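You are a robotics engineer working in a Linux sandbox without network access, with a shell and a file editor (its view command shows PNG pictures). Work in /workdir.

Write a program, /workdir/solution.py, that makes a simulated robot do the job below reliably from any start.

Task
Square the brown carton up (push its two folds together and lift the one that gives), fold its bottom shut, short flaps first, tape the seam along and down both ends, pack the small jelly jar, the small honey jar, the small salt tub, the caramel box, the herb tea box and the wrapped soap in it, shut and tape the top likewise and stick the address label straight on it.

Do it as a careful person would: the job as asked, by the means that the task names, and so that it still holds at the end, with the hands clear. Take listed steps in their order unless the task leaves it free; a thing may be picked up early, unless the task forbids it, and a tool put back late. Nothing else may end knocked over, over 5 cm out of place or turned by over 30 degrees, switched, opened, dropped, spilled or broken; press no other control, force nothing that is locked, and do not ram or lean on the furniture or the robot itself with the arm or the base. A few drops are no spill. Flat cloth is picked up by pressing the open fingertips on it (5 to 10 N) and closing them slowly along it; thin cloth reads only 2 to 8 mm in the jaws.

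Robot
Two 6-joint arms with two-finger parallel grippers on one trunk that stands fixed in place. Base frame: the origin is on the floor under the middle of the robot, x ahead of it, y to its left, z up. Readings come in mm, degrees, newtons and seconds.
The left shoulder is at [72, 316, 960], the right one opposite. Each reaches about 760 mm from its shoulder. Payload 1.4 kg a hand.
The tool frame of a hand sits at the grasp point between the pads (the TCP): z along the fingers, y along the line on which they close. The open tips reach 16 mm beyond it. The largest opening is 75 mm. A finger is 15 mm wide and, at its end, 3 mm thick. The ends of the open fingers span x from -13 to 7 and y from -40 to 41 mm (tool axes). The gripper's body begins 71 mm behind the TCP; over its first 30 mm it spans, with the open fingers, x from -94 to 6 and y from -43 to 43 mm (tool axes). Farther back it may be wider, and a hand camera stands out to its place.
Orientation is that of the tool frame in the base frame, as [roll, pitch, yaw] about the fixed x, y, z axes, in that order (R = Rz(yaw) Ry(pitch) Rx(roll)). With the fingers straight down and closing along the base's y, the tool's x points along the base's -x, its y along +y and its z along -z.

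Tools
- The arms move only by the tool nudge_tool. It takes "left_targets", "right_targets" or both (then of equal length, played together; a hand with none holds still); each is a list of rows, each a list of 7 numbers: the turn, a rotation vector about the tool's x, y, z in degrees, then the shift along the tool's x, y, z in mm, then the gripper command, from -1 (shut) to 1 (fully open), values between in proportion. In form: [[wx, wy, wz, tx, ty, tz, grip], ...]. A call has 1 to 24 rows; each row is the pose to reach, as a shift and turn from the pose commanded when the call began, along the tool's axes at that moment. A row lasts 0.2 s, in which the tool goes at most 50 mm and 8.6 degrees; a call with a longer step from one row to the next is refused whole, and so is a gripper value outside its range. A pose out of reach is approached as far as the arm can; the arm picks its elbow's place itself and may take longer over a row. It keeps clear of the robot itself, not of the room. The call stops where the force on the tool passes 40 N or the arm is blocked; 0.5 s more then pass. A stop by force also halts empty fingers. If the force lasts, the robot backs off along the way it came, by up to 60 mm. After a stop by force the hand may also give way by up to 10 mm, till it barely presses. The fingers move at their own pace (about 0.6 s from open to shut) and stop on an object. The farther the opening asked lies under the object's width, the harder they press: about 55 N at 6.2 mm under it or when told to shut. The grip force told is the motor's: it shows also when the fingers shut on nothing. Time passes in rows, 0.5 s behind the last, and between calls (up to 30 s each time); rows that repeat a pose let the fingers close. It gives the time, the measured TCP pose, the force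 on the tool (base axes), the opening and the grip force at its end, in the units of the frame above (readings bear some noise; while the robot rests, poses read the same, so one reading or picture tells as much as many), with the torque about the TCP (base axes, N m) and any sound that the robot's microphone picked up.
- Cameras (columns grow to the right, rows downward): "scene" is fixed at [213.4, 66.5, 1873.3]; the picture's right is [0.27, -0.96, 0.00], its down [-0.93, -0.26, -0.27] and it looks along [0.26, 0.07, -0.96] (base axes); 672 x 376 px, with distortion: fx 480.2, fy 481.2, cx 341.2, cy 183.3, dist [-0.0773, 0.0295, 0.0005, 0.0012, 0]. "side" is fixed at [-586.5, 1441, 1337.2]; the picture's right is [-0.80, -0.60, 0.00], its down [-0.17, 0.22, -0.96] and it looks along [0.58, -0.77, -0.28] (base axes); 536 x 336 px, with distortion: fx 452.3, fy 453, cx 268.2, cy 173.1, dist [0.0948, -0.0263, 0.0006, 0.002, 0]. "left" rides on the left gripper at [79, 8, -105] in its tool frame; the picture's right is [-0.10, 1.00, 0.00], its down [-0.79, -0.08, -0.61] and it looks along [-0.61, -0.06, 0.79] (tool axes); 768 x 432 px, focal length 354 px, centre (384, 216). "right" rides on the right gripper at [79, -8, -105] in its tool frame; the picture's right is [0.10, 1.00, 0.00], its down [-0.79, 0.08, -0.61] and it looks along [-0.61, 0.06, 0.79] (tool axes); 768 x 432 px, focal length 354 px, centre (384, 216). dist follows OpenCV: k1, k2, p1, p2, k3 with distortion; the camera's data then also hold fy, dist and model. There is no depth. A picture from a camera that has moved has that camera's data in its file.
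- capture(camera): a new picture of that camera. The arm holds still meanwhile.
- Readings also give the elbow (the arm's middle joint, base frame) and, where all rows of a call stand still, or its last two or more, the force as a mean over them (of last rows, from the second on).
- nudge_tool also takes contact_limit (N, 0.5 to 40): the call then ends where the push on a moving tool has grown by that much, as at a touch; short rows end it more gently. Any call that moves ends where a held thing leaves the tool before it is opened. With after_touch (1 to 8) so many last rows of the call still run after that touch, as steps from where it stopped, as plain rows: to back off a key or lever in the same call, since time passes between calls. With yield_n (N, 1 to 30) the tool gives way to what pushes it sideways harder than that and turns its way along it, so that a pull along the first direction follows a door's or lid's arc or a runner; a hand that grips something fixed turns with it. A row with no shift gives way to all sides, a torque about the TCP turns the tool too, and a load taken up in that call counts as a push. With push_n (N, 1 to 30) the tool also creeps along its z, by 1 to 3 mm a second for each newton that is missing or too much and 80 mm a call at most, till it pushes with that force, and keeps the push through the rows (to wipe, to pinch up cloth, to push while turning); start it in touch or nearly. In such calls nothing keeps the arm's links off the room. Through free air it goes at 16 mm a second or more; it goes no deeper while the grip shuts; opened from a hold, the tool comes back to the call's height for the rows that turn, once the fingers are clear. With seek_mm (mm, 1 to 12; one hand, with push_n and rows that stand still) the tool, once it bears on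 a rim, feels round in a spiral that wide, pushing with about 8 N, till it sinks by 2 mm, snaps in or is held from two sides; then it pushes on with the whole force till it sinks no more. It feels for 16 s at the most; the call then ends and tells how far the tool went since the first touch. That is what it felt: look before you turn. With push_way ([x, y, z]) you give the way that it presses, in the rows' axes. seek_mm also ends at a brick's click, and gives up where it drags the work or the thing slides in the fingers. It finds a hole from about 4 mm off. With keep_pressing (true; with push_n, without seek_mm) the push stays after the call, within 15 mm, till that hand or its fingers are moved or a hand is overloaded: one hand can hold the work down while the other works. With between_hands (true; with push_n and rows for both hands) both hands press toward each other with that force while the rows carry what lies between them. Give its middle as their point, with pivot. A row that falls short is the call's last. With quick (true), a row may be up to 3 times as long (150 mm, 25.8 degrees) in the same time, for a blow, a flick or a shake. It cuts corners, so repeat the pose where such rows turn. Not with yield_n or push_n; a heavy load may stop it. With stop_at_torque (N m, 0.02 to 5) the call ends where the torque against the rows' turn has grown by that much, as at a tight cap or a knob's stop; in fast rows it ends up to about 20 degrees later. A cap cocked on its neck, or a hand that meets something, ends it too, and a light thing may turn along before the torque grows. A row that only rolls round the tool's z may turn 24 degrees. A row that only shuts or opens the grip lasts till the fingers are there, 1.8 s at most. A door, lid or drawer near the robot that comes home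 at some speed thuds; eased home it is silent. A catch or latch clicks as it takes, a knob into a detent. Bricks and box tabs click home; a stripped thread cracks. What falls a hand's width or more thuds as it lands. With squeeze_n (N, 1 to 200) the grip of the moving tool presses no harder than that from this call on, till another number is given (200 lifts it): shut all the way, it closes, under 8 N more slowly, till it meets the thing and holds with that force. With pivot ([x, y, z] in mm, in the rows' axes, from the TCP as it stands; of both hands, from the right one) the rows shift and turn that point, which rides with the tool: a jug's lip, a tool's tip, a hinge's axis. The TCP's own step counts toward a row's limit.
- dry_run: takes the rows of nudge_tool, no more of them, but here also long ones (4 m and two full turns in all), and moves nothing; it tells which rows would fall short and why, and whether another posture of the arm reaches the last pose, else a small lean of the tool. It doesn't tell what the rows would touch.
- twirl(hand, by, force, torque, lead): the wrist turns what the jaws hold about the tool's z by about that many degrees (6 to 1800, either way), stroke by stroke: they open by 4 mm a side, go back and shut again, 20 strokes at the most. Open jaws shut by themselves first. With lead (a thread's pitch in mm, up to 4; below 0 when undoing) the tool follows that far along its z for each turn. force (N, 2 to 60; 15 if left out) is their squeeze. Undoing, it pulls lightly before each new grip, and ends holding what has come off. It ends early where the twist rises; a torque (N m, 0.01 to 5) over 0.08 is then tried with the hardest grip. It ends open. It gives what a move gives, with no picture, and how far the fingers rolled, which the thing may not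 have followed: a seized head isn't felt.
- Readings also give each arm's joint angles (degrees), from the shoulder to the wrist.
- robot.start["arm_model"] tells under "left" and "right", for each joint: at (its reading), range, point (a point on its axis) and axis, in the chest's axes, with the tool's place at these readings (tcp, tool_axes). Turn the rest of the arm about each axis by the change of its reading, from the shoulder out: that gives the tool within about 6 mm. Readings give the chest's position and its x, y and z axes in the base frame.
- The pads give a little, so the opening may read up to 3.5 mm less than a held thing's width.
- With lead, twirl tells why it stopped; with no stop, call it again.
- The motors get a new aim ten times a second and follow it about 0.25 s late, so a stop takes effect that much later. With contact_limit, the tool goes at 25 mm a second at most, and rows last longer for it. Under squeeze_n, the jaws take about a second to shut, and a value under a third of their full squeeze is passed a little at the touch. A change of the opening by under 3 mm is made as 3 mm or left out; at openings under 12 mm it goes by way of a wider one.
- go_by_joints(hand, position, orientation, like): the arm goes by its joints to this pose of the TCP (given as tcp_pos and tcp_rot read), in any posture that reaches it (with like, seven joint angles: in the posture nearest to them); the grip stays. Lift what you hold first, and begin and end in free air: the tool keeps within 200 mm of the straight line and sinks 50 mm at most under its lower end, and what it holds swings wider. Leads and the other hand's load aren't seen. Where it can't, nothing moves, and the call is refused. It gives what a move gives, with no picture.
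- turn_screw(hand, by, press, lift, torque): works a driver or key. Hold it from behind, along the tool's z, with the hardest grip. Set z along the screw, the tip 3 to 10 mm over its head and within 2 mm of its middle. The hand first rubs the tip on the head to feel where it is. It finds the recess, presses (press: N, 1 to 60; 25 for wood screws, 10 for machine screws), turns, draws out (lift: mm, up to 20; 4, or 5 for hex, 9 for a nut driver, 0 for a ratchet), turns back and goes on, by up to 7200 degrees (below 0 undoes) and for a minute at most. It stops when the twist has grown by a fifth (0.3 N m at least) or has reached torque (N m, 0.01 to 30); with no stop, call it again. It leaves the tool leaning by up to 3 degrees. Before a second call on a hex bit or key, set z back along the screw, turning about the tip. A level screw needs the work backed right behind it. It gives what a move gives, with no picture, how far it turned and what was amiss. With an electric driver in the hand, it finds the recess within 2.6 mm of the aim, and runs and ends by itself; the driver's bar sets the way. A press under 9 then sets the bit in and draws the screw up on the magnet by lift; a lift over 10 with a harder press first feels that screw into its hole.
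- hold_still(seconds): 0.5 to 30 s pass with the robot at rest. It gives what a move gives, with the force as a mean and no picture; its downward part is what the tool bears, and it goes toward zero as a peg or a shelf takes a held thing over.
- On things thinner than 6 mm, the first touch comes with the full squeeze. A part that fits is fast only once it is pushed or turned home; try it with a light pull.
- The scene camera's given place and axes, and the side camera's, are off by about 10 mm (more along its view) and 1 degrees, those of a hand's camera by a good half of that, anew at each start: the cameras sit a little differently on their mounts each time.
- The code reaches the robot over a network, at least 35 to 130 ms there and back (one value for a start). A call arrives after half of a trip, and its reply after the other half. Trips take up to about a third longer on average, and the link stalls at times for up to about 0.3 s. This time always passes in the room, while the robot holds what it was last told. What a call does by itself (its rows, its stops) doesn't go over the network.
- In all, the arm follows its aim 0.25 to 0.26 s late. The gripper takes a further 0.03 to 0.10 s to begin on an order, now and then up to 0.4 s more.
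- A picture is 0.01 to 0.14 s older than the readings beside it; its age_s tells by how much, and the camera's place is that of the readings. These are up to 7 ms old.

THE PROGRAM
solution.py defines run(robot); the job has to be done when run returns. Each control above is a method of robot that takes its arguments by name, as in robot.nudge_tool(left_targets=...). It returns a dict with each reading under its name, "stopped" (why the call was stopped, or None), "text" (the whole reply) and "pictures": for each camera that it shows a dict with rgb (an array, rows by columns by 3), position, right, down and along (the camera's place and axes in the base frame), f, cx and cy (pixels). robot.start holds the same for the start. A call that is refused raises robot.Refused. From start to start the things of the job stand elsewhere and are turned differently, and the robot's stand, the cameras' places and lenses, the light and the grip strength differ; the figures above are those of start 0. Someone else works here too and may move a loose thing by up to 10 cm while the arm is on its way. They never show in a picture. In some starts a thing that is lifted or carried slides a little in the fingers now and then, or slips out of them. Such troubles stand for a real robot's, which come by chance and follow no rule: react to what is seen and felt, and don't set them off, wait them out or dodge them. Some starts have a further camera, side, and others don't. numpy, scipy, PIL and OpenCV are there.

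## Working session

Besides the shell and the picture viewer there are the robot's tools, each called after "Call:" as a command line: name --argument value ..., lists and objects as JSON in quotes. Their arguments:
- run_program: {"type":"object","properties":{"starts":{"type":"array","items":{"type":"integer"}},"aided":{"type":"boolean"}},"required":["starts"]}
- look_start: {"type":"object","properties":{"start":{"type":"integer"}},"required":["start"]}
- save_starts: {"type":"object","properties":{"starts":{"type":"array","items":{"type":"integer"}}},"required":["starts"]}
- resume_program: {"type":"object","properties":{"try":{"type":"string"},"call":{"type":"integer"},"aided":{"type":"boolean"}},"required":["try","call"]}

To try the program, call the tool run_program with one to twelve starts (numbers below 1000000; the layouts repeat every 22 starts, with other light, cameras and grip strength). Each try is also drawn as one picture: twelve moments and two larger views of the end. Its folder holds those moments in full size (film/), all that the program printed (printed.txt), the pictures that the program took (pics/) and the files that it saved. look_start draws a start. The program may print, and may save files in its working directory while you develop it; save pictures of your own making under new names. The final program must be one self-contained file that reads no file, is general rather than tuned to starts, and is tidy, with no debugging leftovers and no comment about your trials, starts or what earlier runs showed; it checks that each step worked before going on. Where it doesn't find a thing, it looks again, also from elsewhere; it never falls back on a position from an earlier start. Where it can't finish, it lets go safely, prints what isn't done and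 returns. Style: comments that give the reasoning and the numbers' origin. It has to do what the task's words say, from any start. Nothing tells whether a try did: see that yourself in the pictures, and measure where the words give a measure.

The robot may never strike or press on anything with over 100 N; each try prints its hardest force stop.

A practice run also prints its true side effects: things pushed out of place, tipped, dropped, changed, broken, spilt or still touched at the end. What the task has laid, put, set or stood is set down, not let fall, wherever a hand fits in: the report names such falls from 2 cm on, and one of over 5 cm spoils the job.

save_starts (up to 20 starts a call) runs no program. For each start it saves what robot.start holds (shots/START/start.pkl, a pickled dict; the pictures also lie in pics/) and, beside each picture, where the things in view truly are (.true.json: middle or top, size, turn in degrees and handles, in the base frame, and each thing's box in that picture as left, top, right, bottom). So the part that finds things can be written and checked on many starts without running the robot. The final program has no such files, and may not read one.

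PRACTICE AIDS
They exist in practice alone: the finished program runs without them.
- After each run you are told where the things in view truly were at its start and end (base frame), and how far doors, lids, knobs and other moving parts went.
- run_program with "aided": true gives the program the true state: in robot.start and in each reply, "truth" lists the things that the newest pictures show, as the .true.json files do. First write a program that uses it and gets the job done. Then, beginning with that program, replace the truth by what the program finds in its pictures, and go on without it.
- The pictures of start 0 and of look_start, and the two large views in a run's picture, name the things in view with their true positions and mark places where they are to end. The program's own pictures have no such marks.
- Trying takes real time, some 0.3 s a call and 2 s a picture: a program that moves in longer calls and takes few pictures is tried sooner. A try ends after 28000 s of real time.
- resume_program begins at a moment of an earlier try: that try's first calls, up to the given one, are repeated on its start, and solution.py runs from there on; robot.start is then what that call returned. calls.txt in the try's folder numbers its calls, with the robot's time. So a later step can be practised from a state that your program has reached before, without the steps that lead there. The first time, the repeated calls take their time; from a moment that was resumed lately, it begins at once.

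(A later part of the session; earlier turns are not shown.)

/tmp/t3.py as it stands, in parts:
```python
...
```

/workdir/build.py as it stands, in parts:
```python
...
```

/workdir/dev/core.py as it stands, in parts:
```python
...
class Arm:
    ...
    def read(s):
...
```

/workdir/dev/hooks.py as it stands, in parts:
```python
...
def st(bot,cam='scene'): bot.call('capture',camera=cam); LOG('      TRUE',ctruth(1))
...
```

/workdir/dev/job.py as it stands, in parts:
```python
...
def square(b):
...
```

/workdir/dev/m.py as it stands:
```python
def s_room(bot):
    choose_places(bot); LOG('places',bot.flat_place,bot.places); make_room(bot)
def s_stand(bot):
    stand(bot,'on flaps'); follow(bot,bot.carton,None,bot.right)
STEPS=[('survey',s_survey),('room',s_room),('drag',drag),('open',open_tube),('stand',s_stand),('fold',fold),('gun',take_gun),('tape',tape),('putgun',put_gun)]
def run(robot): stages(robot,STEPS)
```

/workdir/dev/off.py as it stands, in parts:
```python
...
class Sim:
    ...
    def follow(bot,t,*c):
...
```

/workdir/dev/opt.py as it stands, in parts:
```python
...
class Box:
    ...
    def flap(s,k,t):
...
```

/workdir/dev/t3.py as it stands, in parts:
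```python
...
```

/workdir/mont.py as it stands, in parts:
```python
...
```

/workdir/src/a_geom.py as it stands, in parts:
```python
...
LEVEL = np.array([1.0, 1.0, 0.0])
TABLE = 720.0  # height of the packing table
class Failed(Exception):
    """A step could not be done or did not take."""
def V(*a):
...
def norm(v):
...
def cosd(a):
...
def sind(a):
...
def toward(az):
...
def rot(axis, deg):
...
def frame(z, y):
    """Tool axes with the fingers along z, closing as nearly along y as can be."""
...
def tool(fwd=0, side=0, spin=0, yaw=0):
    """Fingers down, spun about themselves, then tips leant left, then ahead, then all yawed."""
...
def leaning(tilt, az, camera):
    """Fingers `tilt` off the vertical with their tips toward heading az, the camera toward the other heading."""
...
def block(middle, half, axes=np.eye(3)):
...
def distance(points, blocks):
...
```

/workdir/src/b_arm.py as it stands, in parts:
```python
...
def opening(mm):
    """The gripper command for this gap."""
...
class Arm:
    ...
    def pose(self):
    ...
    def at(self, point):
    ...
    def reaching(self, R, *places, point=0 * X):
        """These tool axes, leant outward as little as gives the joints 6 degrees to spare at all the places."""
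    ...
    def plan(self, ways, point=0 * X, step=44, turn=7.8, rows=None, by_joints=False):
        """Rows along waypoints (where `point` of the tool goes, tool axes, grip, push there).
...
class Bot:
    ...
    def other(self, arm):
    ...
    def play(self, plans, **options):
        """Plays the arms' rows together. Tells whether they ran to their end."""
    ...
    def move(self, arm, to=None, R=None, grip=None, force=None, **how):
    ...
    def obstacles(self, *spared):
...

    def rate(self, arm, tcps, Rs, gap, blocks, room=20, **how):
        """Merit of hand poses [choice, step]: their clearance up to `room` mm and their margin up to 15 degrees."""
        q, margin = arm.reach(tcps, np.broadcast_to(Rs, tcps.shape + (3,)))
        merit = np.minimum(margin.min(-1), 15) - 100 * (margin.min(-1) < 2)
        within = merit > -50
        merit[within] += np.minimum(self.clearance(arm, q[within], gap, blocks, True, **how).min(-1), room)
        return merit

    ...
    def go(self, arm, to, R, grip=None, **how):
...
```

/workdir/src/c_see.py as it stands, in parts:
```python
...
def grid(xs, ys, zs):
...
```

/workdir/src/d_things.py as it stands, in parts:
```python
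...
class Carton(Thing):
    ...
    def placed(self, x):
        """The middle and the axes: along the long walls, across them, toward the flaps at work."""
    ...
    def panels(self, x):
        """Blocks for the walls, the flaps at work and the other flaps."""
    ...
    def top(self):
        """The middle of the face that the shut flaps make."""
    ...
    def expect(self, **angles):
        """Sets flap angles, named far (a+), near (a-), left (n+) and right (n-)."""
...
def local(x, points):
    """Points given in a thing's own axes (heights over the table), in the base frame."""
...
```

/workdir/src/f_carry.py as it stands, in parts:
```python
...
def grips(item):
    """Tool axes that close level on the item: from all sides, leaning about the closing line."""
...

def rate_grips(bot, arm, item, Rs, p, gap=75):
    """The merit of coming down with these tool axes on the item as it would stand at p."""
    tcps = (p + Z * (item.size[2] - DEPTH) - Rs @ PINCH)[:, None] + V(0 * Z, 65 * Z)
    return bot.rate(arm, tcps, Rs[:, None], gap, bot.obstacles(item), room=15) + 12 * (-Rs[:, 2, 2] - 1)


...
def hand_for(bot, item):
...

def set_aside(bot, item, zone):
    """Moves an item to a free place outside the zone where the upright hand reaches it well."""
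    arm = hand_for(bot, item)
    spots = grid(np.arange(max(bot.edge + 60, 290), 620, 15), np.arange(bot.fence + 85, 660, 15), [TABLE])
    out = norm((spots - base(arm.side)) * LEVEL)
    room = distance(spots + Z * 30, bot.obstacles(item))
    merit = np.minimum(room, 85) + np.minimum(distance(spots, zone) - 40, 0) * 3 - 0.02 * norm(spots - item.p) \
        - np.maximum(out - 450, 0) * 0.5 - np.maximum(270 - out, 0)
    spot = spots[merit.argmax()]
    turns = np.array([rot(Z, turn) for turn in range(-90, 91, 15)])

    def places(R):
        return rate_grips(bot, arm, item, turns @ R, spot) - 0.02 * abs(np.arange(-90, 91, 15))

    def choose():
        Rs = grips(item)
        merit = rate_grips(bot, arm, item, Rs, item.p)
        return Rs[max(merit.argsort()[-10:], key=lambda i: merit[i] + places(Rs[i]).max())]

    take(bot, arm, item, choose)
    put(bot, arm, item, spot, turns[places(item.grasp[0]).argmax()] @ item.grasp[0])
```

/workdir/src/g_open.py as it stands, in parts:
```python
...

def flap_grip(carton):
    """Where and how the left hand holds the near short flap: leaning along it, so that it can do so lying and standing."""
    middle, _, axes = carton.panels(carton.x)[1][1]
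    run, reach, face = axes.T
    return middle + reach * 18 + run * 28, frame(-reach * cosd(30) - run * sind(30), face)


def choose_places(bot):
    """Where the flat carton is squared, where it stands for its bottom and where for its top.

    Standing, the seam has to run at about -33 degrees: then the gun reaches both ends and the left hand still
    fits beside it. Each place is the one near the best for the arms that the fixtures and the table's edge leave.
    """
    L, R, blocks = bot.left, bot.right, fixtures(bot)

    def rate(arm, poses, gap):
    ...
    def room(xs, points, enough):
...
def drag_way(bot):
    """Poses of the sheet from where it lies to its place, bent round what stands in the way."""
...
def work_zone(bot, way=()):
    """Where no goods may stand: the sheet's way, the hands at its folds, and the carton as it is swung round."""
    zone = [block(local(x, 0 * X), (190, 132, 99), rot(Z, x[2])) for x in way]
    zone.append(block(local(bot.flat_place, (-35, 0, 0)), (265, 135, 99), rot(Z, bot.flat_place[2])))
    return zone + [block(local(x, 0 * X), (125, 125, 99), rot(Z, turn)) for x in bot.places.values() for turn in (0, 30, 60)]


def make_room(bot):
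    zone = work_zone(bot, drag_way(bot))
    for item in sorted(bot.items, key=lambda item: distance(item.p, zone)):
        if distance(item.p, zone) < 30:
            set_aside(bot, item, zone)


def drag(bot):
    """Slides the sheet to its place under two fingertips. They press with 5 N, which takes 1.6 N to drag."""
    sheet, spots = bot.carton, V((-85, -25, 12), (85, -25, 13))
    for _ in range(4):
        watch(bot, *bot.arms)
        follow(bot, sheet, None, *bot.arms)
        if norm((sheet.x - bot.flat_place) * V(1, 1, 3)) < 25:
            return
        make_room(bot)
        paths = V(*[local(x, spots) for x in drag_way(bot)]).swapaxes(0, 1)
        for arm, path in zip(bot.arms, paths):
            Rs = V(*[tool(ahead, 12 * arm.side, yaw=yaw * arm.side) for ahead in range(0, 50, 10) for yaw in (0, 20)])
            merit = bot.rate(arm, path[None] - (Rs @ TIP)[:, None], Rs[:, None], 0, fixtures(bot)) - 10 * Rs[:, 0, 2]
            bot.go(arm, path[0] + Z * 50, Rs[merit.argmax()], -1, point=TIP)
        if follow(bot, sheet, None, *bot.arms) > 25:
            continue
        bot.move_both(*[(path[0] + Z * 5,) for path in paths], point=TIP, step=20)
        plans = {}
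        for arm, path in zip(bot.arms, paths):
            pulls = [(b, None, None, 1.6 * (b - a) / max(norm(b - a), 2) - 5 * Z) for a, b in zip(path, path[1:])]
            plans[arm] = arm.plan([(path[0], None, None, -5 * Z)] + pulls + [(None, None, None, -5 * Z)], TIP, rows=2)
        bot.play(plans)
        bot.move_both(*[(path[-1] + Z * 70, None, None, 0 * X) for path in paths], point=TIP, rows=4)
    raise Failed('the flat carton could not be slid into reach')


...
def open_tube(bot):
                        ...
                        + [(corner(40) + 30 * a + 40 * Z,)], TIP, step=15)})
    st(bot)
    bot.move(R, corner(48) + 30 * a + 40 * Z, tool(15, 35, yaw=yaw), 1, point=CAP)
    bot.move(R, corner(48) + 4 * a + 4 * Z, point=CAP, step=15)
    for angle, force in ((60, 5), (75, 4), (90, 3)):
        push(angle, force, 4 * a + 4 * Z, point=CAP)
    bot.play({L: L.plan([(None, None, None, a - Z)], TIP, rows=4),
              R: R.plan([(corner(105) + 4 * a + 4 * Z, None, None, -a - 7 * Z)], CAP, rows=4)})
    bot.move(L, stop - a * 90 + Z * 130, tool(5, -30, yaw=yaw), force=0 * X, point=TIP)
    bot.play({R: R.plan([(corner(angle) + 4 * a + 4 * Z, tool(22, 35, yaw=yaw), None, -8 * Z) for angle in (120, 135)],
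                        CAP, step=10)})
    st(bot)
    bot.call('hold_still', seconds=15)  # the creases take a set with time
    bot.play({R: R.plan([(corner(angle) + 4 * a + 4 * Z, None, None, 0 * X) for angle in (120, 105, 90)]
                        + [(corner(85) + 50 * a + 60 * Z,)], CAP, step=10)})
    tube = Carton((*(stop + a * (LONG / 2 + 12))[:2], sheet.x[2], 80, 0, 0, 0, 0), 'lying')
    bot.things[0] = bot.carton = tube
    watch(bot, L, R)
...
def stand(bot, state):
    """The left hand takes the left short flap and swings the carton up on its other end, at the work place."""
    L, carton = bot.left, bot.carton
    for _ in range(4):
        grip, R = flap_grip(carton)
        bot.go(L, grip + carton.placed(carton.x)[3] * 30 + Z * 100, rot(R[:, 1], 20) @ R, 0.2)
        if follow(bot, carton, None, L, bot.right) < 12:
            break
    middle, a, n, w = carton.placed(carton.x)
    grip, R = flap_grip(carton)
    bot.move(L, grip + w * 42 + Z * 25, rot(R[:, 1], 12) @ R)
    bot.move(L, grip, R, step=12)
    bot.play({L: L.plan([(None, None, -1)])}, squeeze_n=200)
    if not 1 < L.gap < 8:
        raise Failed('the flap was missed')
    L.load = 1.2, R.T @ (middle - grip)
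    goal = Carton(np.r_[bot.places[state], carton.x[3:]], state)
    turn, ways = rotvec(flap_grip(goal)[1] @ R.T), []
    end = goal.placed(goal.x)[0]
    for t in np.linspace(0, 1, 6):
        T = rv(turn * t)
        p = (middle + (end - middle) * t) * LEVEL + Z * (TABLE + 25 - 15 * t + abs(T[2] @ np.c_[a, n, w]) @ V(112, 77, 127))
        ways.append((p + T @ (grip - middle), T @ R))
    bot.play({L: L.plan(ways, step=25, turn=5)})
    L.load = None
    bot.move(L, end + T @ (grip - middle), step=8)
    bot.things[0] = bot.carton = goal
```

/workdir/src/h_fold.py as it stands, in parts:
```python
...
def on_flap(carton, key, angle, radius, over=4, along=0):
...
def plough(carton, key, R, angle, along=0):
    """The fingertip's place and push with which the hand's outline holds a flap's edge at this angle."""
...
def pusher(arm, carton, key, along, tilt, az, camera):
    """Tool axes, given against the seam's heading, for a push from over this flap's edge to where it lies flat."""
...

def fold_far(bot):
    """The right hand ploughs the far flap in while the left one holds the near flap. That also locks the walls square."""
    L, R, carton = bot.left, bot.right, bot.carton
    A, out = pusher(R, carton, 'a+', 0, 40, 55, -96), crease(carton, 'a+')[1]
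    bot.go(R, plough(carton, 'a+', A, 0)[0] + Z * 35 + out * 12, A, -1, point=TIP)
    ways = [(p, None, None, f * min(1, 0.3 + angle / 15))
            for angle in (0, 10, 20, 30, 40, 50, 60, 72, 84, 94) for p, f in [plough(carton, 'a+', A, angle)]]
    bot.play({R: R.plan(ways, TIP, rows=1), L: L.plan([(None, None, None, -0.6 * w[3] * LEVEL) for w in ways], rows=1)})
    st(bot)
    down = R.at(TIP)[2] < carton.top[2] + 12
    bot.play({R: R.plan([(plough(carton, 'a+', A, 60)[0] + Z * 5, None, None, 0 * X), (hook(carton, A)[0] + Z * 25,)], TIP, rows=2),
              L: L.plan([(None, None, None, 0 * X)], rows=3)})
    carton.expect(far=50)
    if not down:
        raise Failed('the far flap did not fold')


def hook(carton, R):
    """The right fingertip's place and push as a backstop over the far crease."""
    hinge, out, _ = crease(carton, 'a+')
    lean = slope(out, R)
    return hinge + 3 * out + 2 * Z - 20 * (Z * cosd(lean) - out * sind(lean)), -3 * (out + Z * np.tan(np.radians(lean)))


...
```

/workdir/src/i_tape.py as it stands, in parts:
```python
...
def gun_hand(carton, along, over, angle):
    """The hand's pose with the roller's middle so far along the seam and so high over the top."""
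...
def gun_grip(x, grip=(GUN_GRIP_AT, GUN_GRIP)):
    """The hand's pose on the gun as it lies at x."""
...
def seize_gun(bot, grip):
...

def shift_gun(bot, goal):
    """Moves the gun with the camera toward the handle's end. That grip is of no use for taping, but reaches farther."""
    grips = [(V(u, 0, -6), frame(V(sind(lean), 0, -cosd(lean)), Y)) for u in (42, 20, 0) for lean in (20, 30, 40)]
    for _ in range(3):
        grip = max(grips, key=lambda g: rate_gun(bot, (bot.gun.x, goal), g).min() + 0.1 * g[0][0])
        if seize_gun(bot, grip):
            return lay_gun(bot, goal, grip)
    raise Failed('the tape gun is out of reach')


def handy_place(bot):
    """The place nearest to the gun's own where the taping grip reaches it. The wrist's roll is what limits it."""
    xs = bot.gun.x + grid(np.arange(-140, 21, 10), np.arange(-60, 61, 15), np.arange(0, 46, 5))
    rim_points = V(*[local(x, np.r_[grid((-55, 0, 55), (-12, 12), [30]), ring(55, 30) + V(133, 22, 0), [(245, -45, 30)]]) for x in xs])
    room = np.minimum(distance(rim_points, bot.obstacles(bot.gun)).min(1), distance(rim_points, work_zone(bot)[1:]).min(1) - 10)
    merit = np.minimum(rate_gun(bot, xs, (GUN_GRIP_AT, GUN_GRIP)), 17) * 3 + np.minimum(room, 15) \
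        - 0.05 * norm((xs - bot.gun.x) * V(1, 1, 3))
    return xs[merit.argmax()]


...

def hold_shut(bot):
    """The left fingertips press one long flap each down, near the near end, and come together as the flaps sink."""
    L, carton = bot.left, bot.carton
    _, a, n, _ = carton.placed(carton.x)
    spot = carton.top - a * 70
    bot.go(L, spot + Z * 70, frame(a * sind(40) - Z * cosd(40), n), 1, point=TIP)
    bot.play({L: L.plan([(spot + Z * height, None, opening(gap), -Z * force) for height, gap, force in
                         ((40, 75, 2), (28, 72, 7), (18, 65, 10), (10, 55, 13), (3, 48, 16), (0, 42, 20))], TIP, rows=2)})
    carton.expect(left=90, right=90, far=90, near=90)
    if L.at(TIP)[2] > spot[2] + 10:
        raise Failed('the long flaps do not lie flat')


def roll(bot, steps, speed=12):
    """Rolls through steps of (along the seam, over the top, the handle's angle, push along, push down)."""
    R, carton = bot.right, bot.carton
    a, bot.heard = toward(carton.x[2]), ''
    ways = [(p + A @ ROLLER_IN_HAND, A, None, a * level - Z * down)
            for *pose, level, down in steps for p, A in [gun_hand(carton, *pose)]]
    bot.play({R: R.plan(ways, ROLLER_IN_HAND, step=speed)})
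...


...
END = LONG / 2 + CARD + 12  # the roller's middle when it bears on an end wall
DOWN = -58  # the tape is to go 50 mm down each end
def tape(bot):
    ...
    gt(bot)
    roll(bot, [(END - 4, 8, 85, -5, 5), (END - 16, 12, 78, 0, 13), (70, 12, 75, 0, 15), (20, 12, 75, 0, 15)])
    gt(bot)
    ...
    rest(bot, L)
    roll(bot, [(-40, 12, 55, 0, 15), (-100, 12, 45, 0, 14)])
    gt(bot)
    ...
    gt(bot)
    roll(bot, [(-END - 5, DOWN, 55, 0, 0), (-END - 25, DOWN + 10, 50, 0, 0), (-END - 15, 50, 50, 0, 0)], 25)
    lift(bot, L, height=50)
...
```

```bash
cd /workdir; echo S1; grep -n "saw carton" -B1 -A0 runs/059_start1/log.txt | cut -c1-230; sed -n '/CKPT stand/,$p' runs/059_start1/log.txt | grep -v saw | cut -c1-150; echo S8; grep "saw carton" runs/059_start8/log.txt | cut -c1-230; tail -5 runs/059_start8/log.txt | cut -c1-150; echo S14; sed -n '/places/,$p' runs/059_start14/log.txt | grep -v "go<" | cut -c1-130 | tail -22
```

```text
S1
97-#111 t177 go<watch | r [ 307 -232  987] e[1 1 0] f[-0.5 -0.5  0.1] g75
98:    saw carton [490.   5. -99.  93.   1.   1.  -3.  -1.] moved 22 sup 0.93/333 sc 0.00 cpu 0.2 err None  c [488, 1, 722] yaw -100.0 tilt 0; cin [444, 8, 798] yaw -100.0 tilt None; bb=-0 lb=-0 rb=-0 rt=-0 bw=88 lw=92 rw=92
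--
100-#115 t180 go<stand | l [387 134 915] e[-2 -1 -2] f[ 1.7 -0.3 -2.3] g45
101:    saw carton [488.   5. -99.  93.   1.  -1.   1.  -1.] moved 2 sup 0.86/327 sc 0.00 cpu 0.3 err None  c [488, 1, 722] yaw -100.0 tilt 0; cin [444, 8, 798] yaw -100.0 tilt None; bb=-0 fb=0 lb=-0 bt=-0 lt=0 bw=88 lw=92
--
106-#124 t192 stand<s_stand | l [389  38 959] e[ 7 -5 25] f[-0.3 -1.8 -4.9] g3
107:    saw carton [492. -26. -25.  94.   8.  -7.   5.   4.] moved 23 sup 0.67/147 sc 0.00 cpu 0.1 err None  c [455, -103, 855] yaw -28.0 tilt 90; cin [487, -34, 899] yaw -28.0 tilt None; bb=1 fb=1 lb=-0 rb=-0 lt=0 bw=89 lw=91
CKPT stand call 114 t 177
#115 t180 go<stand | l [387 134 915] e[-2 -1 -2] f[ 1.7 -0.3 -2.3] g45
#119 t182 stand<s_stand | l [384 130 853] e[ 7 -8  9] f[ 2.7 -0.3 -4.3] g45
#120 t183 stand<s_stand | l [418 132 820] e[-2  1 -2] f[ 2.3 -0.3 -1. ] g45
#121 t184 stand<s_stand | l [418 132 820] e[-1  1 -1] f[ 2.9 -0.5 -2.2] g3
#123 t191 stand<s_stand | l [389  41 959] e[ 7 -3 14] f[-1.2  0.2 -1.4] g2
#124 t192 stand<s_stand | l [389  38 959] e[ 7 -5 25] f[-0.3 -1.8 -4.9] g3
CKPT fold call 126 t 192
#127 t196 go<fold_far | r [621 -84 992] e[ 0 -1  0] f[ 0.4  0.1 -0.6] g0
#128 t198 fold_far<fold | r [569 -67 919] e[ 28 -14  24] f[-2.7  2.4 -6.8] g0 | l [389  36 959] e[ 7 -7 25] f[-1.1 -0.6 -5. ] g3
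      TRUE  c [451, -107, 846] yaw -30.0 tilt 90; cin [489, -40, 891] yaw -30.0 tilt None; bb=1 fb=0 lb=-6 rb=51 bw=87 lw=93 rw=93
#130 t200 fold_far<fold | r [610 -76 914] e[1 2 6] f[ 0.7  0.2 -1.9] g0 | l [388  37 959] e[ 5 -7 25] f[-0.6 -1.  -5.3] g2
FAILED fold the far flap did not fold
S8
    saw carton [ 467.   21. -104.   92.    1.    2.   -1.   -1.] moved 23 sup 0.93/407 sc 0.00 cpu 0.2 err None  c [465, 21, 722] yaw -104.0 tilt 0; cin [422, 32, 798] yaw -104.0 tilt None; bb=0 lb=0 rb=0 rt=-0 bw=88 lw=92 rw=92
    saw carton [ 465.   22. -104.   91.   -0.    1.    2.   -2.] moved 2 sup 0.86/413 sc 0.00 cpu 0.2 err None  c [465, 21, 722] yaw -104.0 tilt 0; cin [422, 32, 798] yaw -104.0 tilt None; bb=0 fb=0 lb=0 bt=0 lt=1 bw=88 lw=92
    saw carton [ 465.   22. -104.   91.   -0.    1.    2.   -2.] moved 2 sup 0.86/413 sc 0.00 cpu 0.2 err None  c [465, 21, 722] yaw -104.0 tilt 0; ci
#132 t198 stand<s_stand | l [381 152 857] e[ 15 -11  12] f[-4.7  2.7  2.8] g45
#133 t200 stand<s_stand | l [406 152 818] e[-1  0 -3] f[-1.4  1.2  0.9] g45
#134 t201 stand<s_stand | l [407 154 817] e[-1  2 -4] f[-2.9  1.4  1.8] g0
FAILED stand the flap was missed
S14
places [ 420.   -5. -106.] {'on flaps': array([420., -10., -33.]), 'upright': array([500.,  60., -33.])}
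    saw herb tea box [367. -23.  41.] moved inf sup 0.93/39 sc 0.32 cpu 0.7 err [ 1.7  1.7 -0.8] 
    saw herb tea box [365. -25.  41.] moved 2 sup 0.94/81 sc 0.32 cpu 0.0 err [ 0.4  0.3 -0.5] 
#42 t67 take<set_aside | r [365 -22 779] e[-1  3 20] f[  0.3  -0.1 -10.1] g75
#43 t69 take<set_aside | r [365 -24 838] e[-1  1 -1] f[ 0.3 -0.3  2.9] g75
    saw herb tea box [364. -24.  42.] moved 1 sup 0.95/78 sc 0.32 cpu 0.0 err [-0.6  0.9 -0.5] 
#46 t71 take<set_aside | r [364 -23 779] e[-1  1 20] f[  0.3  -0.  -10.1] g75
#47 t73 take<set_aside | r [363 -24 837] e[-1  0 -2] f[0.3 0.  3.3] g75
    saw herb tea box [364. -24.  42.] moved 0 sup 0.99/81 sc 0.32 cpu 0.1 err [-0.9  1.1 -0.4] 
#50 t76 take<set_aside | r [364 -23 779] e[ 0  1 20] f[  0.4   0.1 -10.4] g75
#51 t77 take<set_aside | r [364 -22 837] e[ 0  2 -2] f[0.7 0.2 2.5] g75
FAILED room the herb tea box could not be picked up
```

```bash
cd /workdir; sed -n '/^def stand/,/^def [a-r]/p' dev/job.py | head -32; grep -n "^def " dev/job.py
```

```text
def stand(b,c,a,C,az1=35,tau=30):
    """tube lying with wall middle c, long axis a (pointing left); right hand takes the right flap"""
    R=b.R; m=np.cross(Z,a); F0=np.c_[a,m,Z]
    T=F0.T@tool(90-tau,0,0,az(a)-90); g=V(-110,113,15)
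    a1=V(cosd(az1),sind(az1),0); F1=np.c_[a1,Z,np.cross(a1,Z)]
    b.move(R,c+F0@(g+V(0,30,90)),tool(45,0,0,az(a)-90),0.2,joint=True,tag='')
    b.move(R,c+F0@(g+V(0,30,12)),F0@T,joint=True,tag=''); b.move(R,c+F0@g,step=10,tag='in')
    b.play({R:R.plan([(None,None,-1)],n=5)},squeeze_n=200); R.load=(1.2,T.T@(-g))
    v=rotvec(F1@F0.T); way=[]
    for t in (0,.2,.4,.6,.8,1):
        F=rv(v*t)@F0; low=127*abs(F[2,1])+77*abs(F[2,2])+112*abs(F[2,0])
        p=c+(C-c)*t; p[2]=720+low+25; way.append((p+F@g,F@T))
    b.play({R:R.plan(way,step=25,turn=5)},tag='flip'); pp(b)
    p=V(C[0],C[1],720+127)+F1@g
    R.load=None; b.move(R,p,step=8,tag='down'); pp(b)

def let_go(b,a,back=40):
4:def prep17(b):
11:def square(b):
37:def tip_up(b,c,r,zc,h,dx=0):
50:def carton(b):
61:def az(v): return np.degrees(np.arctan2(v[1],v[0]))
63:def short_flaps(b,tops=(0,30,60,90,110,130),g=.3):
73:def pp(b):
75:def park(b,a):
77:def stand(b,c,a,C,az1=35,tau=30):
93:def let_go(b,a,back=40):
95:def box(b,cams=('scene','left','right')):
106:def normal(B,k,t): e=B.side(k)[0]; return -(e*cosd(t)+Z*sind(t))
107:def angs(keys,t,rest):
109:def fold2(b,B,keys,top,f,rest,r=55,along=(0,0),g=-1):
120:def tip_angle(a,B,k):
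122:def fold(b,a,B,k,top,f,rest,r=60,al=0,fmax=12,T=None,log=False):
134:def unfold(b,a,B,k,t0,r=60,al=0):
136:def hold_flap(b,a,B,k,rest,al=0):
```

```bash
cd /workdir; ls runs/059_start8/pics | tail -5; ls runs/059_start1/pics | tail -8;  cat dev/vw.py
```

```text
149_scene.png
150_left.json
150_left.png
151_right.json
151_right.png
136_right.json
136_right.png
144_scene.json
144_scene.png
145_right.json
145_right.png
148_scene.json
148_scene.png
import sys,glob,os,cv2
sys.path.insert(0,'/workdir')
from mont import mont
# usage: vw.py cols scale RUN[:start,start]|- patterns...   hand pictures are turned upright
cols=int(sys.argv[1]); sc=float(sys.argv[2]); run,_,st=sys.argv[3].partition(':')
if run=='-': run=max(int(os.path.basename(f).split('_')[0]) for f in glob.glob('/workdir/runs/*'))
runs=[f'/workdir/runs/{int(run):03d}_start{s}' for s in st.split(',')] if st else sorted(glob.glob('/workdir/runs/%03d_*'%int(run)))
fs=[]
for r in runs:
    for p in sys.argv[4:] or ['pics/*']:
        p,_,sl=p.partition('@'); g=[f for f in sorted(glob.glob(r+'/'+p)) if f.endswith(('png','jpg'))]
        fs+=eval(f'g[{sl}]') if sl else g
if not sys.argv[4:]: fs=[f for f in fs if '/000_' not in f]
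ims=[]
for f in fs:
    i=cv2.imread(f)
    if f.endswith(('left.png','right.png')): i=i[::-1,::-1].copy()
    ims.append(i)
mont(ims,'/workdir/v/a.png',cols,sc,[f.split('_start')[1].split('/')[0]+':'+os.path.basename(f)[:-4] for f in fs]); print(len(fs))
```

```bash
cd /workdir; export OMP_NUM_THREADS=1 OPENBLAS_NUM_THREADS=1; python3 - <<'E'
def sub(f,a,b,n=1):
    s=open(f).read(); assert a in s,(f,a); open(f,'w').write(s.replace(a,b,n))
def cut(f,a,b,new=''):
    s=open(f).read(); i=s.index(a); j=s.index(b,i) if b else len(s); open(f,'w').write(s[:i]+new+s[j:])
g='src/g_open.py'; h='src/h_fold.py'; f='src/f_carry.py'; b='src/b_arm.py'
cut(g,"def flap_grip(","def choose_places",'''def flap_grip(carton, lean=35):
    """Where and how the left hand holds the near short flap.

    It leans along the flap, so that it can do so lying and standing, and holds so far toward
    one corner that the fingers' flared roots stay clear of the long flap at the other.
    """
    middle, _, axes = carton.panels(carton.x)[1][1]
    run, reach, face = axes.T
    return middle + reach * 31 - run * 43, frame(-reach * cosd(lean) - run * sind(lean), face)


''')
sub(g,"bot.flat_place[2])))\n","bot.flat_place[2])))\n    zone.append(block(local(bot.flat_place, (-185, -200, 0)), (55, 100, 99), rot(Z, bot.flat_place[2])))\n")
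cut(g,"def make_room(","def drag(",'''def make_room(bot):
    zone = work_zone(bot, drag_way(bot))
    for _ in range(12):
        items = [item for item in bot.items if distance(item.p, zone) < 30]
        if not items:
            return
        set_aside(bot, easiest(bot, items), zone)


''')
sub(g,"* 30 + Z * 100, rot(R[:, 1], 20) @ R, 0.2)","* 45 + Z * 130, rot(R[:, 1], 15) @ R, 0.2)")
sub(g,"    bot.move(L, grip + w * 42 + Z * 25, rot(R[:, 1], 12) @ R)\n    bot.move(L, grip, R, step=12)\n","    bot.move(L, grip + w * 42 + Z * 12, rot(R[:, 1], 8) @ R)\n    bot.move(L, grip, R, step=12)\n")
sub(g,"    bot.move(L, end + T @ (grip - middle), step=8)\n","    bot.move(L, end + T @ (grip - middle) - Z * 3, step=8)\n    bot.move(L, *L.pose())  # wherever it has come down, the hand neither carries nor presses it\n")
sub(b,"def rate(self, arm, tcps, Rs, gap, blocks, room=20, **how):","def rate(self, arm, tcps, Rs, gap, blocks, room=20, touching=True, other=None):")
sub(b,"gap, blocks, True, **how)","gap, blocks, touching, other)")
sub(f,"bot.obstacles(item), room=15)","bot.obstacles(item), 8, False)")
sub(f,"+ 12 * (-Rs[:, 2, 2] - 1)\n","+ 12 * (-Rs[:, 2, 2] - 1)\n")
sub(f,"def rate_grips(bot, arm, item, Rs, p, gap=75):","def rate_grips(bot, arm, item, Rs, p):")
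sub(f,"    return bot.rate(arm, tcps, Rs[:, None], gap, bot.obstacles(item), 8, False) + 12 * (-Rs[:, 2, 2] - 1)\n",
"    merit = bot.rate(arm, tcps, Rs[:, None], 75, bot.obstacles(item), 8, False, weight=3)\n    return merit + 12 * (-Rs[:, 2, 2] - 1)\n")
sub(b,"touching=True, other=None):\n        \"\"\"Merit","touching=True, other=None, weight=1):\n        \"\"\"Merit")
sub(b,"merit[within] += np.minimum(","merit[within] += weight * np.minimum(")
sub(f,"def set_aside(",'''def easiest(bot, items):
    """Of these items the one that leaves the hand most room, or a neighbour that has to go first."""
    def merit(item):
        return rate_grips(bot, hand_for(bot, item), item, grips(item), item.p).max()

    best = max(items, key=merit)
    if merit(best) > 12:
        return best
    return max([item for item in bot.items if item in bot.things and norm(item.p - best.p) < 110], key=merit)


def set_aside(''')
cut(h,"def fold_far(","def hook(",'''def fold_far(bot):
    """The right hand ploughs the far flap in while the left one holds the near flap. That also locks the walls square."""
    L, R, carton = bot.left, bot.right, bot.carton
    for strength in (1.05, 1.3, 1.6):
        A = pusher(R, carton, 'a+', 0, 40, 55, -96)
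        bot.go(R, on_flap(carton, 'a+', 0, 120, 35), A, -1, point=TIP)
        follow(bot, carton, None, R)
        start = max(carton.x[4] - 3, -5)
        bot.move(R, plough(carton, 'a+', A, start - 10)[0] + Z * 3, A, point=TIP, step=25)
        ways = [(p, None, None, f * min(1, 0.3 + (angle - start) / 15) * strength)
                for angle in np.linspace(start, 94, 11) for p, f in [plough(carton, 'a+', A, angle)]]
        bot.play({R: R.plan(ways, TIP, rows=1), L: L.plan([(None, None, None, -0.6 * w[3] * LEVEL) for w in ways], rows=1)})
        st(bot)
        rise = R.at(TIP)[2] - carton.top[2]
        bot.play({R: R.plan([(plough(carton, 'a+', A, 60)[0] + Z * 5, None, None, 0 * X), (hook(carton, A)[0] + Z * 25,)],
                            TIP, rows=2), L: L.plan([(None, None, None, 0 * X)], rows=3)})
        carton.expect(far=50 if rise < 12 else 25)
        if rise < 12:
            return
    raise Failed('the far flap did not fold')


''')
sub('dev/m.py',"; follow(bot,bot.carton,None,bot.right)","")
E
python3 /tmp/t3.py 0 1 3 7 9 2>&1 | tail -20; python3 build.py dev/m.py
```

```text
0 [ 450.  -20. -106.] [450. -20. -33.] [500.  20. -37.] 301 gun [ 543. -321.   46.] FAILED the left hand cannot reach [526. 244. 850.]
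t75 
    gun [ 543. -321.   46.] t157 restL:arm31=-11 rollR:arm24=-36 tapeL:arm31=-30
1 [480. -65. -98.] [470. -20. -33.] [500. -20. -37.] 347 gun [ 609. -451.   49.] t255 standL:J4=4  fold_longR:arm23=-5 fold_longL:arm24=-5
    gun [ 569. -496.   49.] t144 rollR:arm24=-15 tapeL:arm31=-11
3 [ 420.  -50. -114.] [450. -20. -33.] [500. -20. -37.] 230 gun [ 485. -413.   53.] FAILED the left hand cannot reach [532. 201. 850.]
t88 
    gun [ 485. -413.   53.] t131 rollR:arm24=-10 tapeL:arm31=-6
7 [480. -65. -98.] [490. -30. -29.] [500. -20. -37.] 381 gun [ 643. -313.   47.] t255 standL:J4=2  fold_longR:arm23=-8 fold_longL:arm24=-8 seize_gunR:caram21=2 lay_gunR:caram21=-25
    gun [ 613. -328.   62.] t144 seize_gunR:caram21=-25 rollR:arm24=-15 tapeL:arm30=-11 restL:arm30=1 lay_gunR:caram21=2
9 [ 435.   40. -106.] [440.  60. -29.] [480.  60. -41.] 324 gun [ 553. -251.   59.] FAILED the left hand cannot reach [511. 304. 850.]
t78 
    gun [ 553. -251.   59.] t156 restL:arm30=-2 rollR:arm8=-38 tapeL:arm32=-31
1996 lines
```

```bash
cd /workdir; export OMP_NUM_THREADS=1 OPENBLAS_NUM_THREADS=1; python3 - <<'E'
def sub(f,a,b,n=1):
    s=open(f).read(); assert a in s,(f,a); open(f,'w').write(s.replace(a,b,n))
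def cut(f,a,b,new=''):
    s=open(f).read(); i=s.index(a); j=s.index(b,i) if b else len(s); open(f,'w').write(s[:i]+new+s[j:])
g='src/g_open.py'; t='src/i_tape.py'
sub(g,"    bot.move(L, stop - a * 90 + Z * 130, tool(5, -30, yaw=yaw), force=0 * X, point=TIP)\n","    clear = stop - a * 90 + Z * 130\n    bot.move(L, clear, L.reaching(tool(5, -30, yaw=yaw), clear, point=TIP), force=0 * X, point=TIP)\n")
cut(t,"def hold_shut(","def roll(",'''def beside_gun(bot, spots, Rs, gap, gun_poses):
    """Of all these places for the left fingertips and tool axes, the pair that leaves the gun most room."""
    L, R = bot.arms
    balls = [R.balls(R.reach(*gun_hand(bot.carton, *pose))[0]) for pose in gun_poses]
    spots, Rs = np.repeat(spots, len(Rs), 0), np.tile(Rs, (len(spots), 1, 1))
    merit = bot.rate(L, (spots - Rs @ TIP)[:, None] + V(0 * Z, 40 * Z), Rs[:, None], gap, bot.obstacles(bot.carton),
                     other=[np.concatenate(part) for part in zip(*balls)])
    best = (merit - 20 * Rs[:, 2, 2] - 0.02 * np.arange(len(spots)) / len(spots)).argmax()
    return spots[best], Rs[best]


def hold_shut(bot):
    """The left fingertips press one long flap each down, near the near end, and come together as the flaps sink."""
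    L, carton = bot.left, bot.carton
    az = carton.x[2]
    Rs = V(*[frame(toward(az + skew) * sind(lean) - Z * cosd(lean), toward(az + skew + 90))
             for skew in (0, -15, 15, -30) for lean in (20, 30, 40, 50)])
    spot, A = beside_gun(bot, carton.top - toward(az) * V([70], [85]), Rs, 50, ((END - 16, 12, 80), (50, 12, 85)))
    bot.go(L, spot + Z * 70, A, 1, point=TIP)
    bot.play({L: L.plan([(spot + Z * height, None, opening(gap), -Z * force) for height, gap, force in
                         ((40, 75, 2), (28, 72, 7), (18, 65, 10), (10, 55, 13), (3, 48, 16), (0, 44, 20))], TIP, rows=2)})
    carton.expect(left=90, right=90, far=90, near=90)
    if L.at(TIP)[2] > spot[2] + 10:
        raise Failed('the long flaps do not lie flat')


''')
cut(t,"    L, R, carton = bot.left, bot.right, bot.carton\n    _, a, n, _ = carton.placed(carton.x)\n    balls","\n\nEND =",'''    L, carton = bot.left, bot.carton
    _, a, n, _ = carton.placed(carton.x)
    Rs = V(*[leaning(tilt, carton.x[2] + az, carton.x[2] + camera) for tilt in (20, 30, 40) for az in (-60, -40, -20, 0)
             for camera in range(90, 271, 30)])
    spot, A = beside_gun(bot, carton.top + grid((-10, 10, -30, 30), (20, 40), [0]) @ V(a, n, Z), Rs, 0,
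                         ((-100, 12, 45), (-END, DOWN, 38), (-END, DOWN, 60)))
    bot.go(L, spot + Z * 35, A, -1, point=TIP)
    bot.play({L: L.plan([(spot, None, None, -2 * Z), (None, None, None, -24 * Z)], TIP, rows=3)})
''')
sub(t,"(END - 16, 12, 78, 0, 13), (70, 12, 75, 0, 15), (20, 12, 75, 0, 15)","(END - 16, 12, 80, 0, 13), (80, 12, 83, 0, 15), (50, 12, 85, 0, 15)")
sub(t,"roll(bot, [(-40, 12, 55, 0, 15)","roll(bot, [(0, 12, 65, 0, 15), (-50, 12, 52, 0, 15)")
E
python3 /tmp/t3.py 0 1 3 7 8 9 2>&1 | tail -20; python3 build.py dev/m.py; grep CKPT runs/059_start{1,8,14}/log.txt
```

```text
0 [ 450.  -20. -106.] [450. -20. -33.] [500.  20. -37.] 301 gun [ 543. -321.   46.] t250 fold_longR:arm23=-7 fold_longL:arm24=-7
    gun [ 543. -351.   61.] t143 rollR:arm24=-28 tapeL:arm30=-25 restL:arm30=-5
1 [480. -65. -98.] [470. -20. -33.] [500. -20. -37.] 347 gun [ 609. -451.   49.] t255 standL:J4=4  fold_longR:arm23=-5 fold_longL:arm24=-5
    gun [ 569. -496.   49.] t144 rollR:arm24=-15 tapeL:arm31=-11
3 [ 420.  -50. -114.] [450. -20. -33.] [500. -20. -37.] 230 gun [ 485. -413.   53.] t253 fold_longR:arm23=-7 fold_longL:arm24=-7
    gun [ 485. -413.   53.] t129 rollR:arm24=-10 tapeL:arm31=-6
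7 [480. -65. -98.] [490. -30. -29.] [500. -20. -37.] 381 gun [ 643. -313.   47.] t254 standL:J4=2  fold_longR:arm23=-8 fold_longL:arm24=-8 seize_gunR:caram21=2 lay_gunR:caram21=-25
    gun [ 613. -328.   62.] t143 seize_gunR:caram21=-25 rollR:arm24=-15 tapeL:arm31=-12 lay_gunR:caram21=2
8 [ 450.  -65. -106.] [450. -20. -33.] [500. -20. -37.] 279 gun [ 543. -370.   46.] t249 fold_longR:arm23=-7 fold_longL:arm24=-7
    gun [ 543. -385.   56.] t143 rollR:arm24=-17 tapeL:arm31=-13
9 [ 435.   40. -106.] [440.  60. -29.] [480.  60. -41.] 324 gun [ 553. -251.   59.] t252 standL:J4=4 mount26=-14 fold_longR:arm7=-1 fold_longL:arm15=-1 rollR:arm24=-12 tapeL:arm31=-9
    gun [ 573. -281.   69.] t141 rollR:arm24=-46 tapeL:arm31=-38 restL:arm32=-11 braceL:arm21=-0
2006 lines
runs/059_start1/log.txt:CKPT survey call 0 t 0
runs/059_start1/log.txt:CKPT room call 32 t 34
runs/059_start1/log.txt:CKPT drag call 50 t 85
runs/059_start1/log.txt:CKPT open call 68 t 108
runs/059_start1/log.txt:CKPT stand call 114 t 177
runs/059_start1/log.txt:CKPT fold call 126 t 192
runs/059_start8/log.txt:CKPT survey call 0 t 0
runs/059_start8/log.txt:CKPT room call 32 t 34
runs/059_start8/log.txt:CKPT drag call 50 t 85
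runs/059_start8/log.txt:CKPT open call 81 t 125
runs/059_start8/log.txt:CKPT stand call 127 t 194
runs/059_start14/log.txt:CKPT survey call 0 t 0
runs/059_start14/log.txt:CKPT room call 32 t 35
```

```bash
cd /workdir; export OMP_NUM_THREADS=1 OPENBLAS_NUM_THREADS=1; python3 - <<'E'
def sub(f,a,b,n=1):
    s=open(f).read(); assert a in s,(f,a); open(f,'w').write(s.replace(a,b,n))
t='src/i_tape.py'
sub(t,", (-END - 15, 50, 50, 0, 0)], 25)","], 25)")
sub(t,"""        if seize_gun(bot, grip):
            return lay_gun""","""        clear_for(bot, [gun_grip(x, grip) for x in (bot.gun.x, goal)])
        if seize_gun(bot, grip):
            return lay_gun""")
sub(t,"def shift_gun(",'''def clear_for(bot, poses):
    """Sets aside the goods that the right hand would meet at these poses."""
    R = bot.right
    zone = [block(middle * LEVEL + Z * TABLE, (radius, radius, 99)) for pose in poses
            for middle, radius in zip(*R.balls(R.reach(*pose)[0], 75)) if middle[2] - radius < TABLE + 66]
    for item in bot.items:
        if item in bot.things and distance(item.p, zone) < 24:
            set_aside(bot, item, zone + work_zone(bot)[2:])


def shift_gun(''')
sub(t,"work_zone(bot)[1:]","work_zone(bot)[2:]")
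E
python3 /tmp/t3.py 0 7 9 2>&1 | tail -20; python3 build.py dev/m.py
```

```text
0 [ 450.  -20. -106.] [450. -20. -33.] [500.  20. -37.] 301 gun [ 543. -321.   46.] t249 fold_longR:arm23=-7 fold_longL:arm24=-7
    gun [ 543. -351.   61.] t142 
7 [480. -65. -98.] [490. -30. -29.] [500. -20. -37.] 381 gun [ 643. -313.   47.] t265 standL:J4=2  fold_longR:arm23=-8 fold_longL:arm24=-8
    gun [ 613. -328.   62.] t142 
9 [ 435.   40. -106.] [440.  60. -29.] [480.  60. -41.] 324 gun [ 553. -251.   59.] t250 standL:J4=4 mount26=-14 fold_longR:arm7=-1 fold_longL:arm15=-1
    gun [ 573. -281.   69.] t141 rollR:arm17=-2 braceL:arm21=-0
2017 lines
```

Call:
resume_program --try "059_start1" --call 114 --aided true

```text
start 1: the program ran to its end; ended at 214 s after 28 calls; force stops 0; side effects: parcel left bottom is still touched; parcel right bottom is still touched; parcel back bottom is still touched; picture: runs/060_start1/film.png
truly, at the start (base frame, mm): brown carton middle [539.0, -40.0, 722.0], turned -100.0 degrees; small jelly jar middle [438.0, 242.0, 751.0], turned -137.0 degrees; brown carton inside top [495.0, -32.0, 798.0], turned -100.0 degrees; small honey jar middle [545.0, 364.0, 751.0], turned -42.0 degrees; small salt tub middle [525.0, 496.0, 750.0], turned 70.0 degrees; caramel box middle [377.0, -52.0, 750.0], turned -107.0 degrees; herb tea box middle [419.0, -373.0, 752.0], turned -89.0 degrees; wrapped soap middle [419.0, -461.0, 737.0], turned -116.0 degrees; address label middle [659.0, 353.0, 795.0], turned -99.0 degrees; brown carton back bottom flap middle [427.0, -173.0, 731.0], turned to 0.0 degrees (shut 90.0, open 0.0); brown carton right bottom flap middle [425.0, -208.0, 724.0], turned to -0.0 degrees (shut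 90.0, open 0.0); brown carton front bottom flap middle [452.0, -25.0, 722.0], turned to 0.0 degrees (shut 90.0, open 0.0); brown carton left bottom flap middle [461.0, 9.0, 728.0], turned to 0.0 degrees (shut 90.0, open 0.0); brown carton back wall middle [514.0, -188.0, 731.0], turned to 178.0 degrees (shut 90.0, open 0.0); brown carton left wall middle [545.0, -5.0, 728.0], turned to 2.0 degrees (shut 90.0, open 0.0); brown carton back top flap middle [602.0, -203.0, 731.0], turned to 0.0 degrees (shut 90.0, open 0.0)
truly, at the end (base frame, mm): brown carton middle [427.0, -97.0, 846.0], turned -31.0 degrees; small jelly jar middle [439.0, 286.0, 751.0], turned -137.0 degrees; brown carton inside top [466.0, -31.0, 891.0], turned -31.0 degrees; small honey jar middle [545.0, 364.0, 751.0], turned -42.0 degrees; small salt tub middle [525.0, 496.0, 750.0], turned 70.0 degrees; caramel box middle [525.0, -397.0, 750.0], turned -106.0 degrees; herb tea box middle [419.0, -373.0, 752.0], turned -89.0 degrees; wrapped soap middle [419.0, -461.0, 737.0], turned -116.0 degrees; address label middle [659.0, 353.0, 795.0], turned -99.0 degrees; brown carton right bottom flap middle [534.0, -70.0, 899.0], turned to 81.4 degrees (shut 90.0, open 0.0); brown carton left bottom flap middle [405.0, 3.0, 900.0], turned to 80.5 degrees (shut 90.0, open 0.0); brown carton back bottom flap middle [512.0, 32.0, 935.0], turned to -1.0 degrees (shut 90.0, open 0.0); brown carton right wall middle [566.0, -90.0, 846.0], turned to 87.3 degrees (shut 90.0, open 0.0); brown carton front bottom flap middle [427.0, -98.0, 935.0], turned to -1.5 degrees (shut 90.0, open 0.0); brown carton left wall middle [373.0, 24.0, 846.0], turned to 87.3 degrees (shut 90.0, open 0.0); brown carton back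 wall middle [511.0, 31.0, 846.0], turned to 92.7 degrees (shut 90.0, open 0.0)
truly, parts that move: brown carton back bottom flap turns from 90 (shut) to 0 (open) degrees: 0 at the start, -1.5 to 0 on the way, -1 at the end; brown carton right bottom flap turns from 90 (shut) to 0 (open) degrees: -0 at the start, -0 to 81.4 on the way, 81.4 at the end; brown carton front bottom flap turns from 90 (shut) to 0 (open) degrees: 0 at the start, -1.5 to 0.1 on the way, -1.5 at the end; brown carton left bottom flap turns from 90 (shut) to 0 (open) degrees: 0 at the start, -4.7 to 80.5 on the way, 80.5 at the end; brown carton back wall turns from 90 (shut) to 0 (open) degrees: 178 at the start, 45 to 178 on the way, 92.7 at the end; brown carton left wall turns from 90 (shut) to 0 (open) degrees: 2 at the start, 2 to 135 on the way, 87.3 at the end; brown carton back top flap turns from 90 (shut) to 0 (open) degrees: 0 at the start, 0 to 0 on the way, -0 at the end; brown carton left top flap turns from 90 (shut) to 0 (open) degrees: 0 at the start, 0 to 0.3 on the way, 0.3 at the end
FAILED fold Failed('the short flaps did not fold')
```

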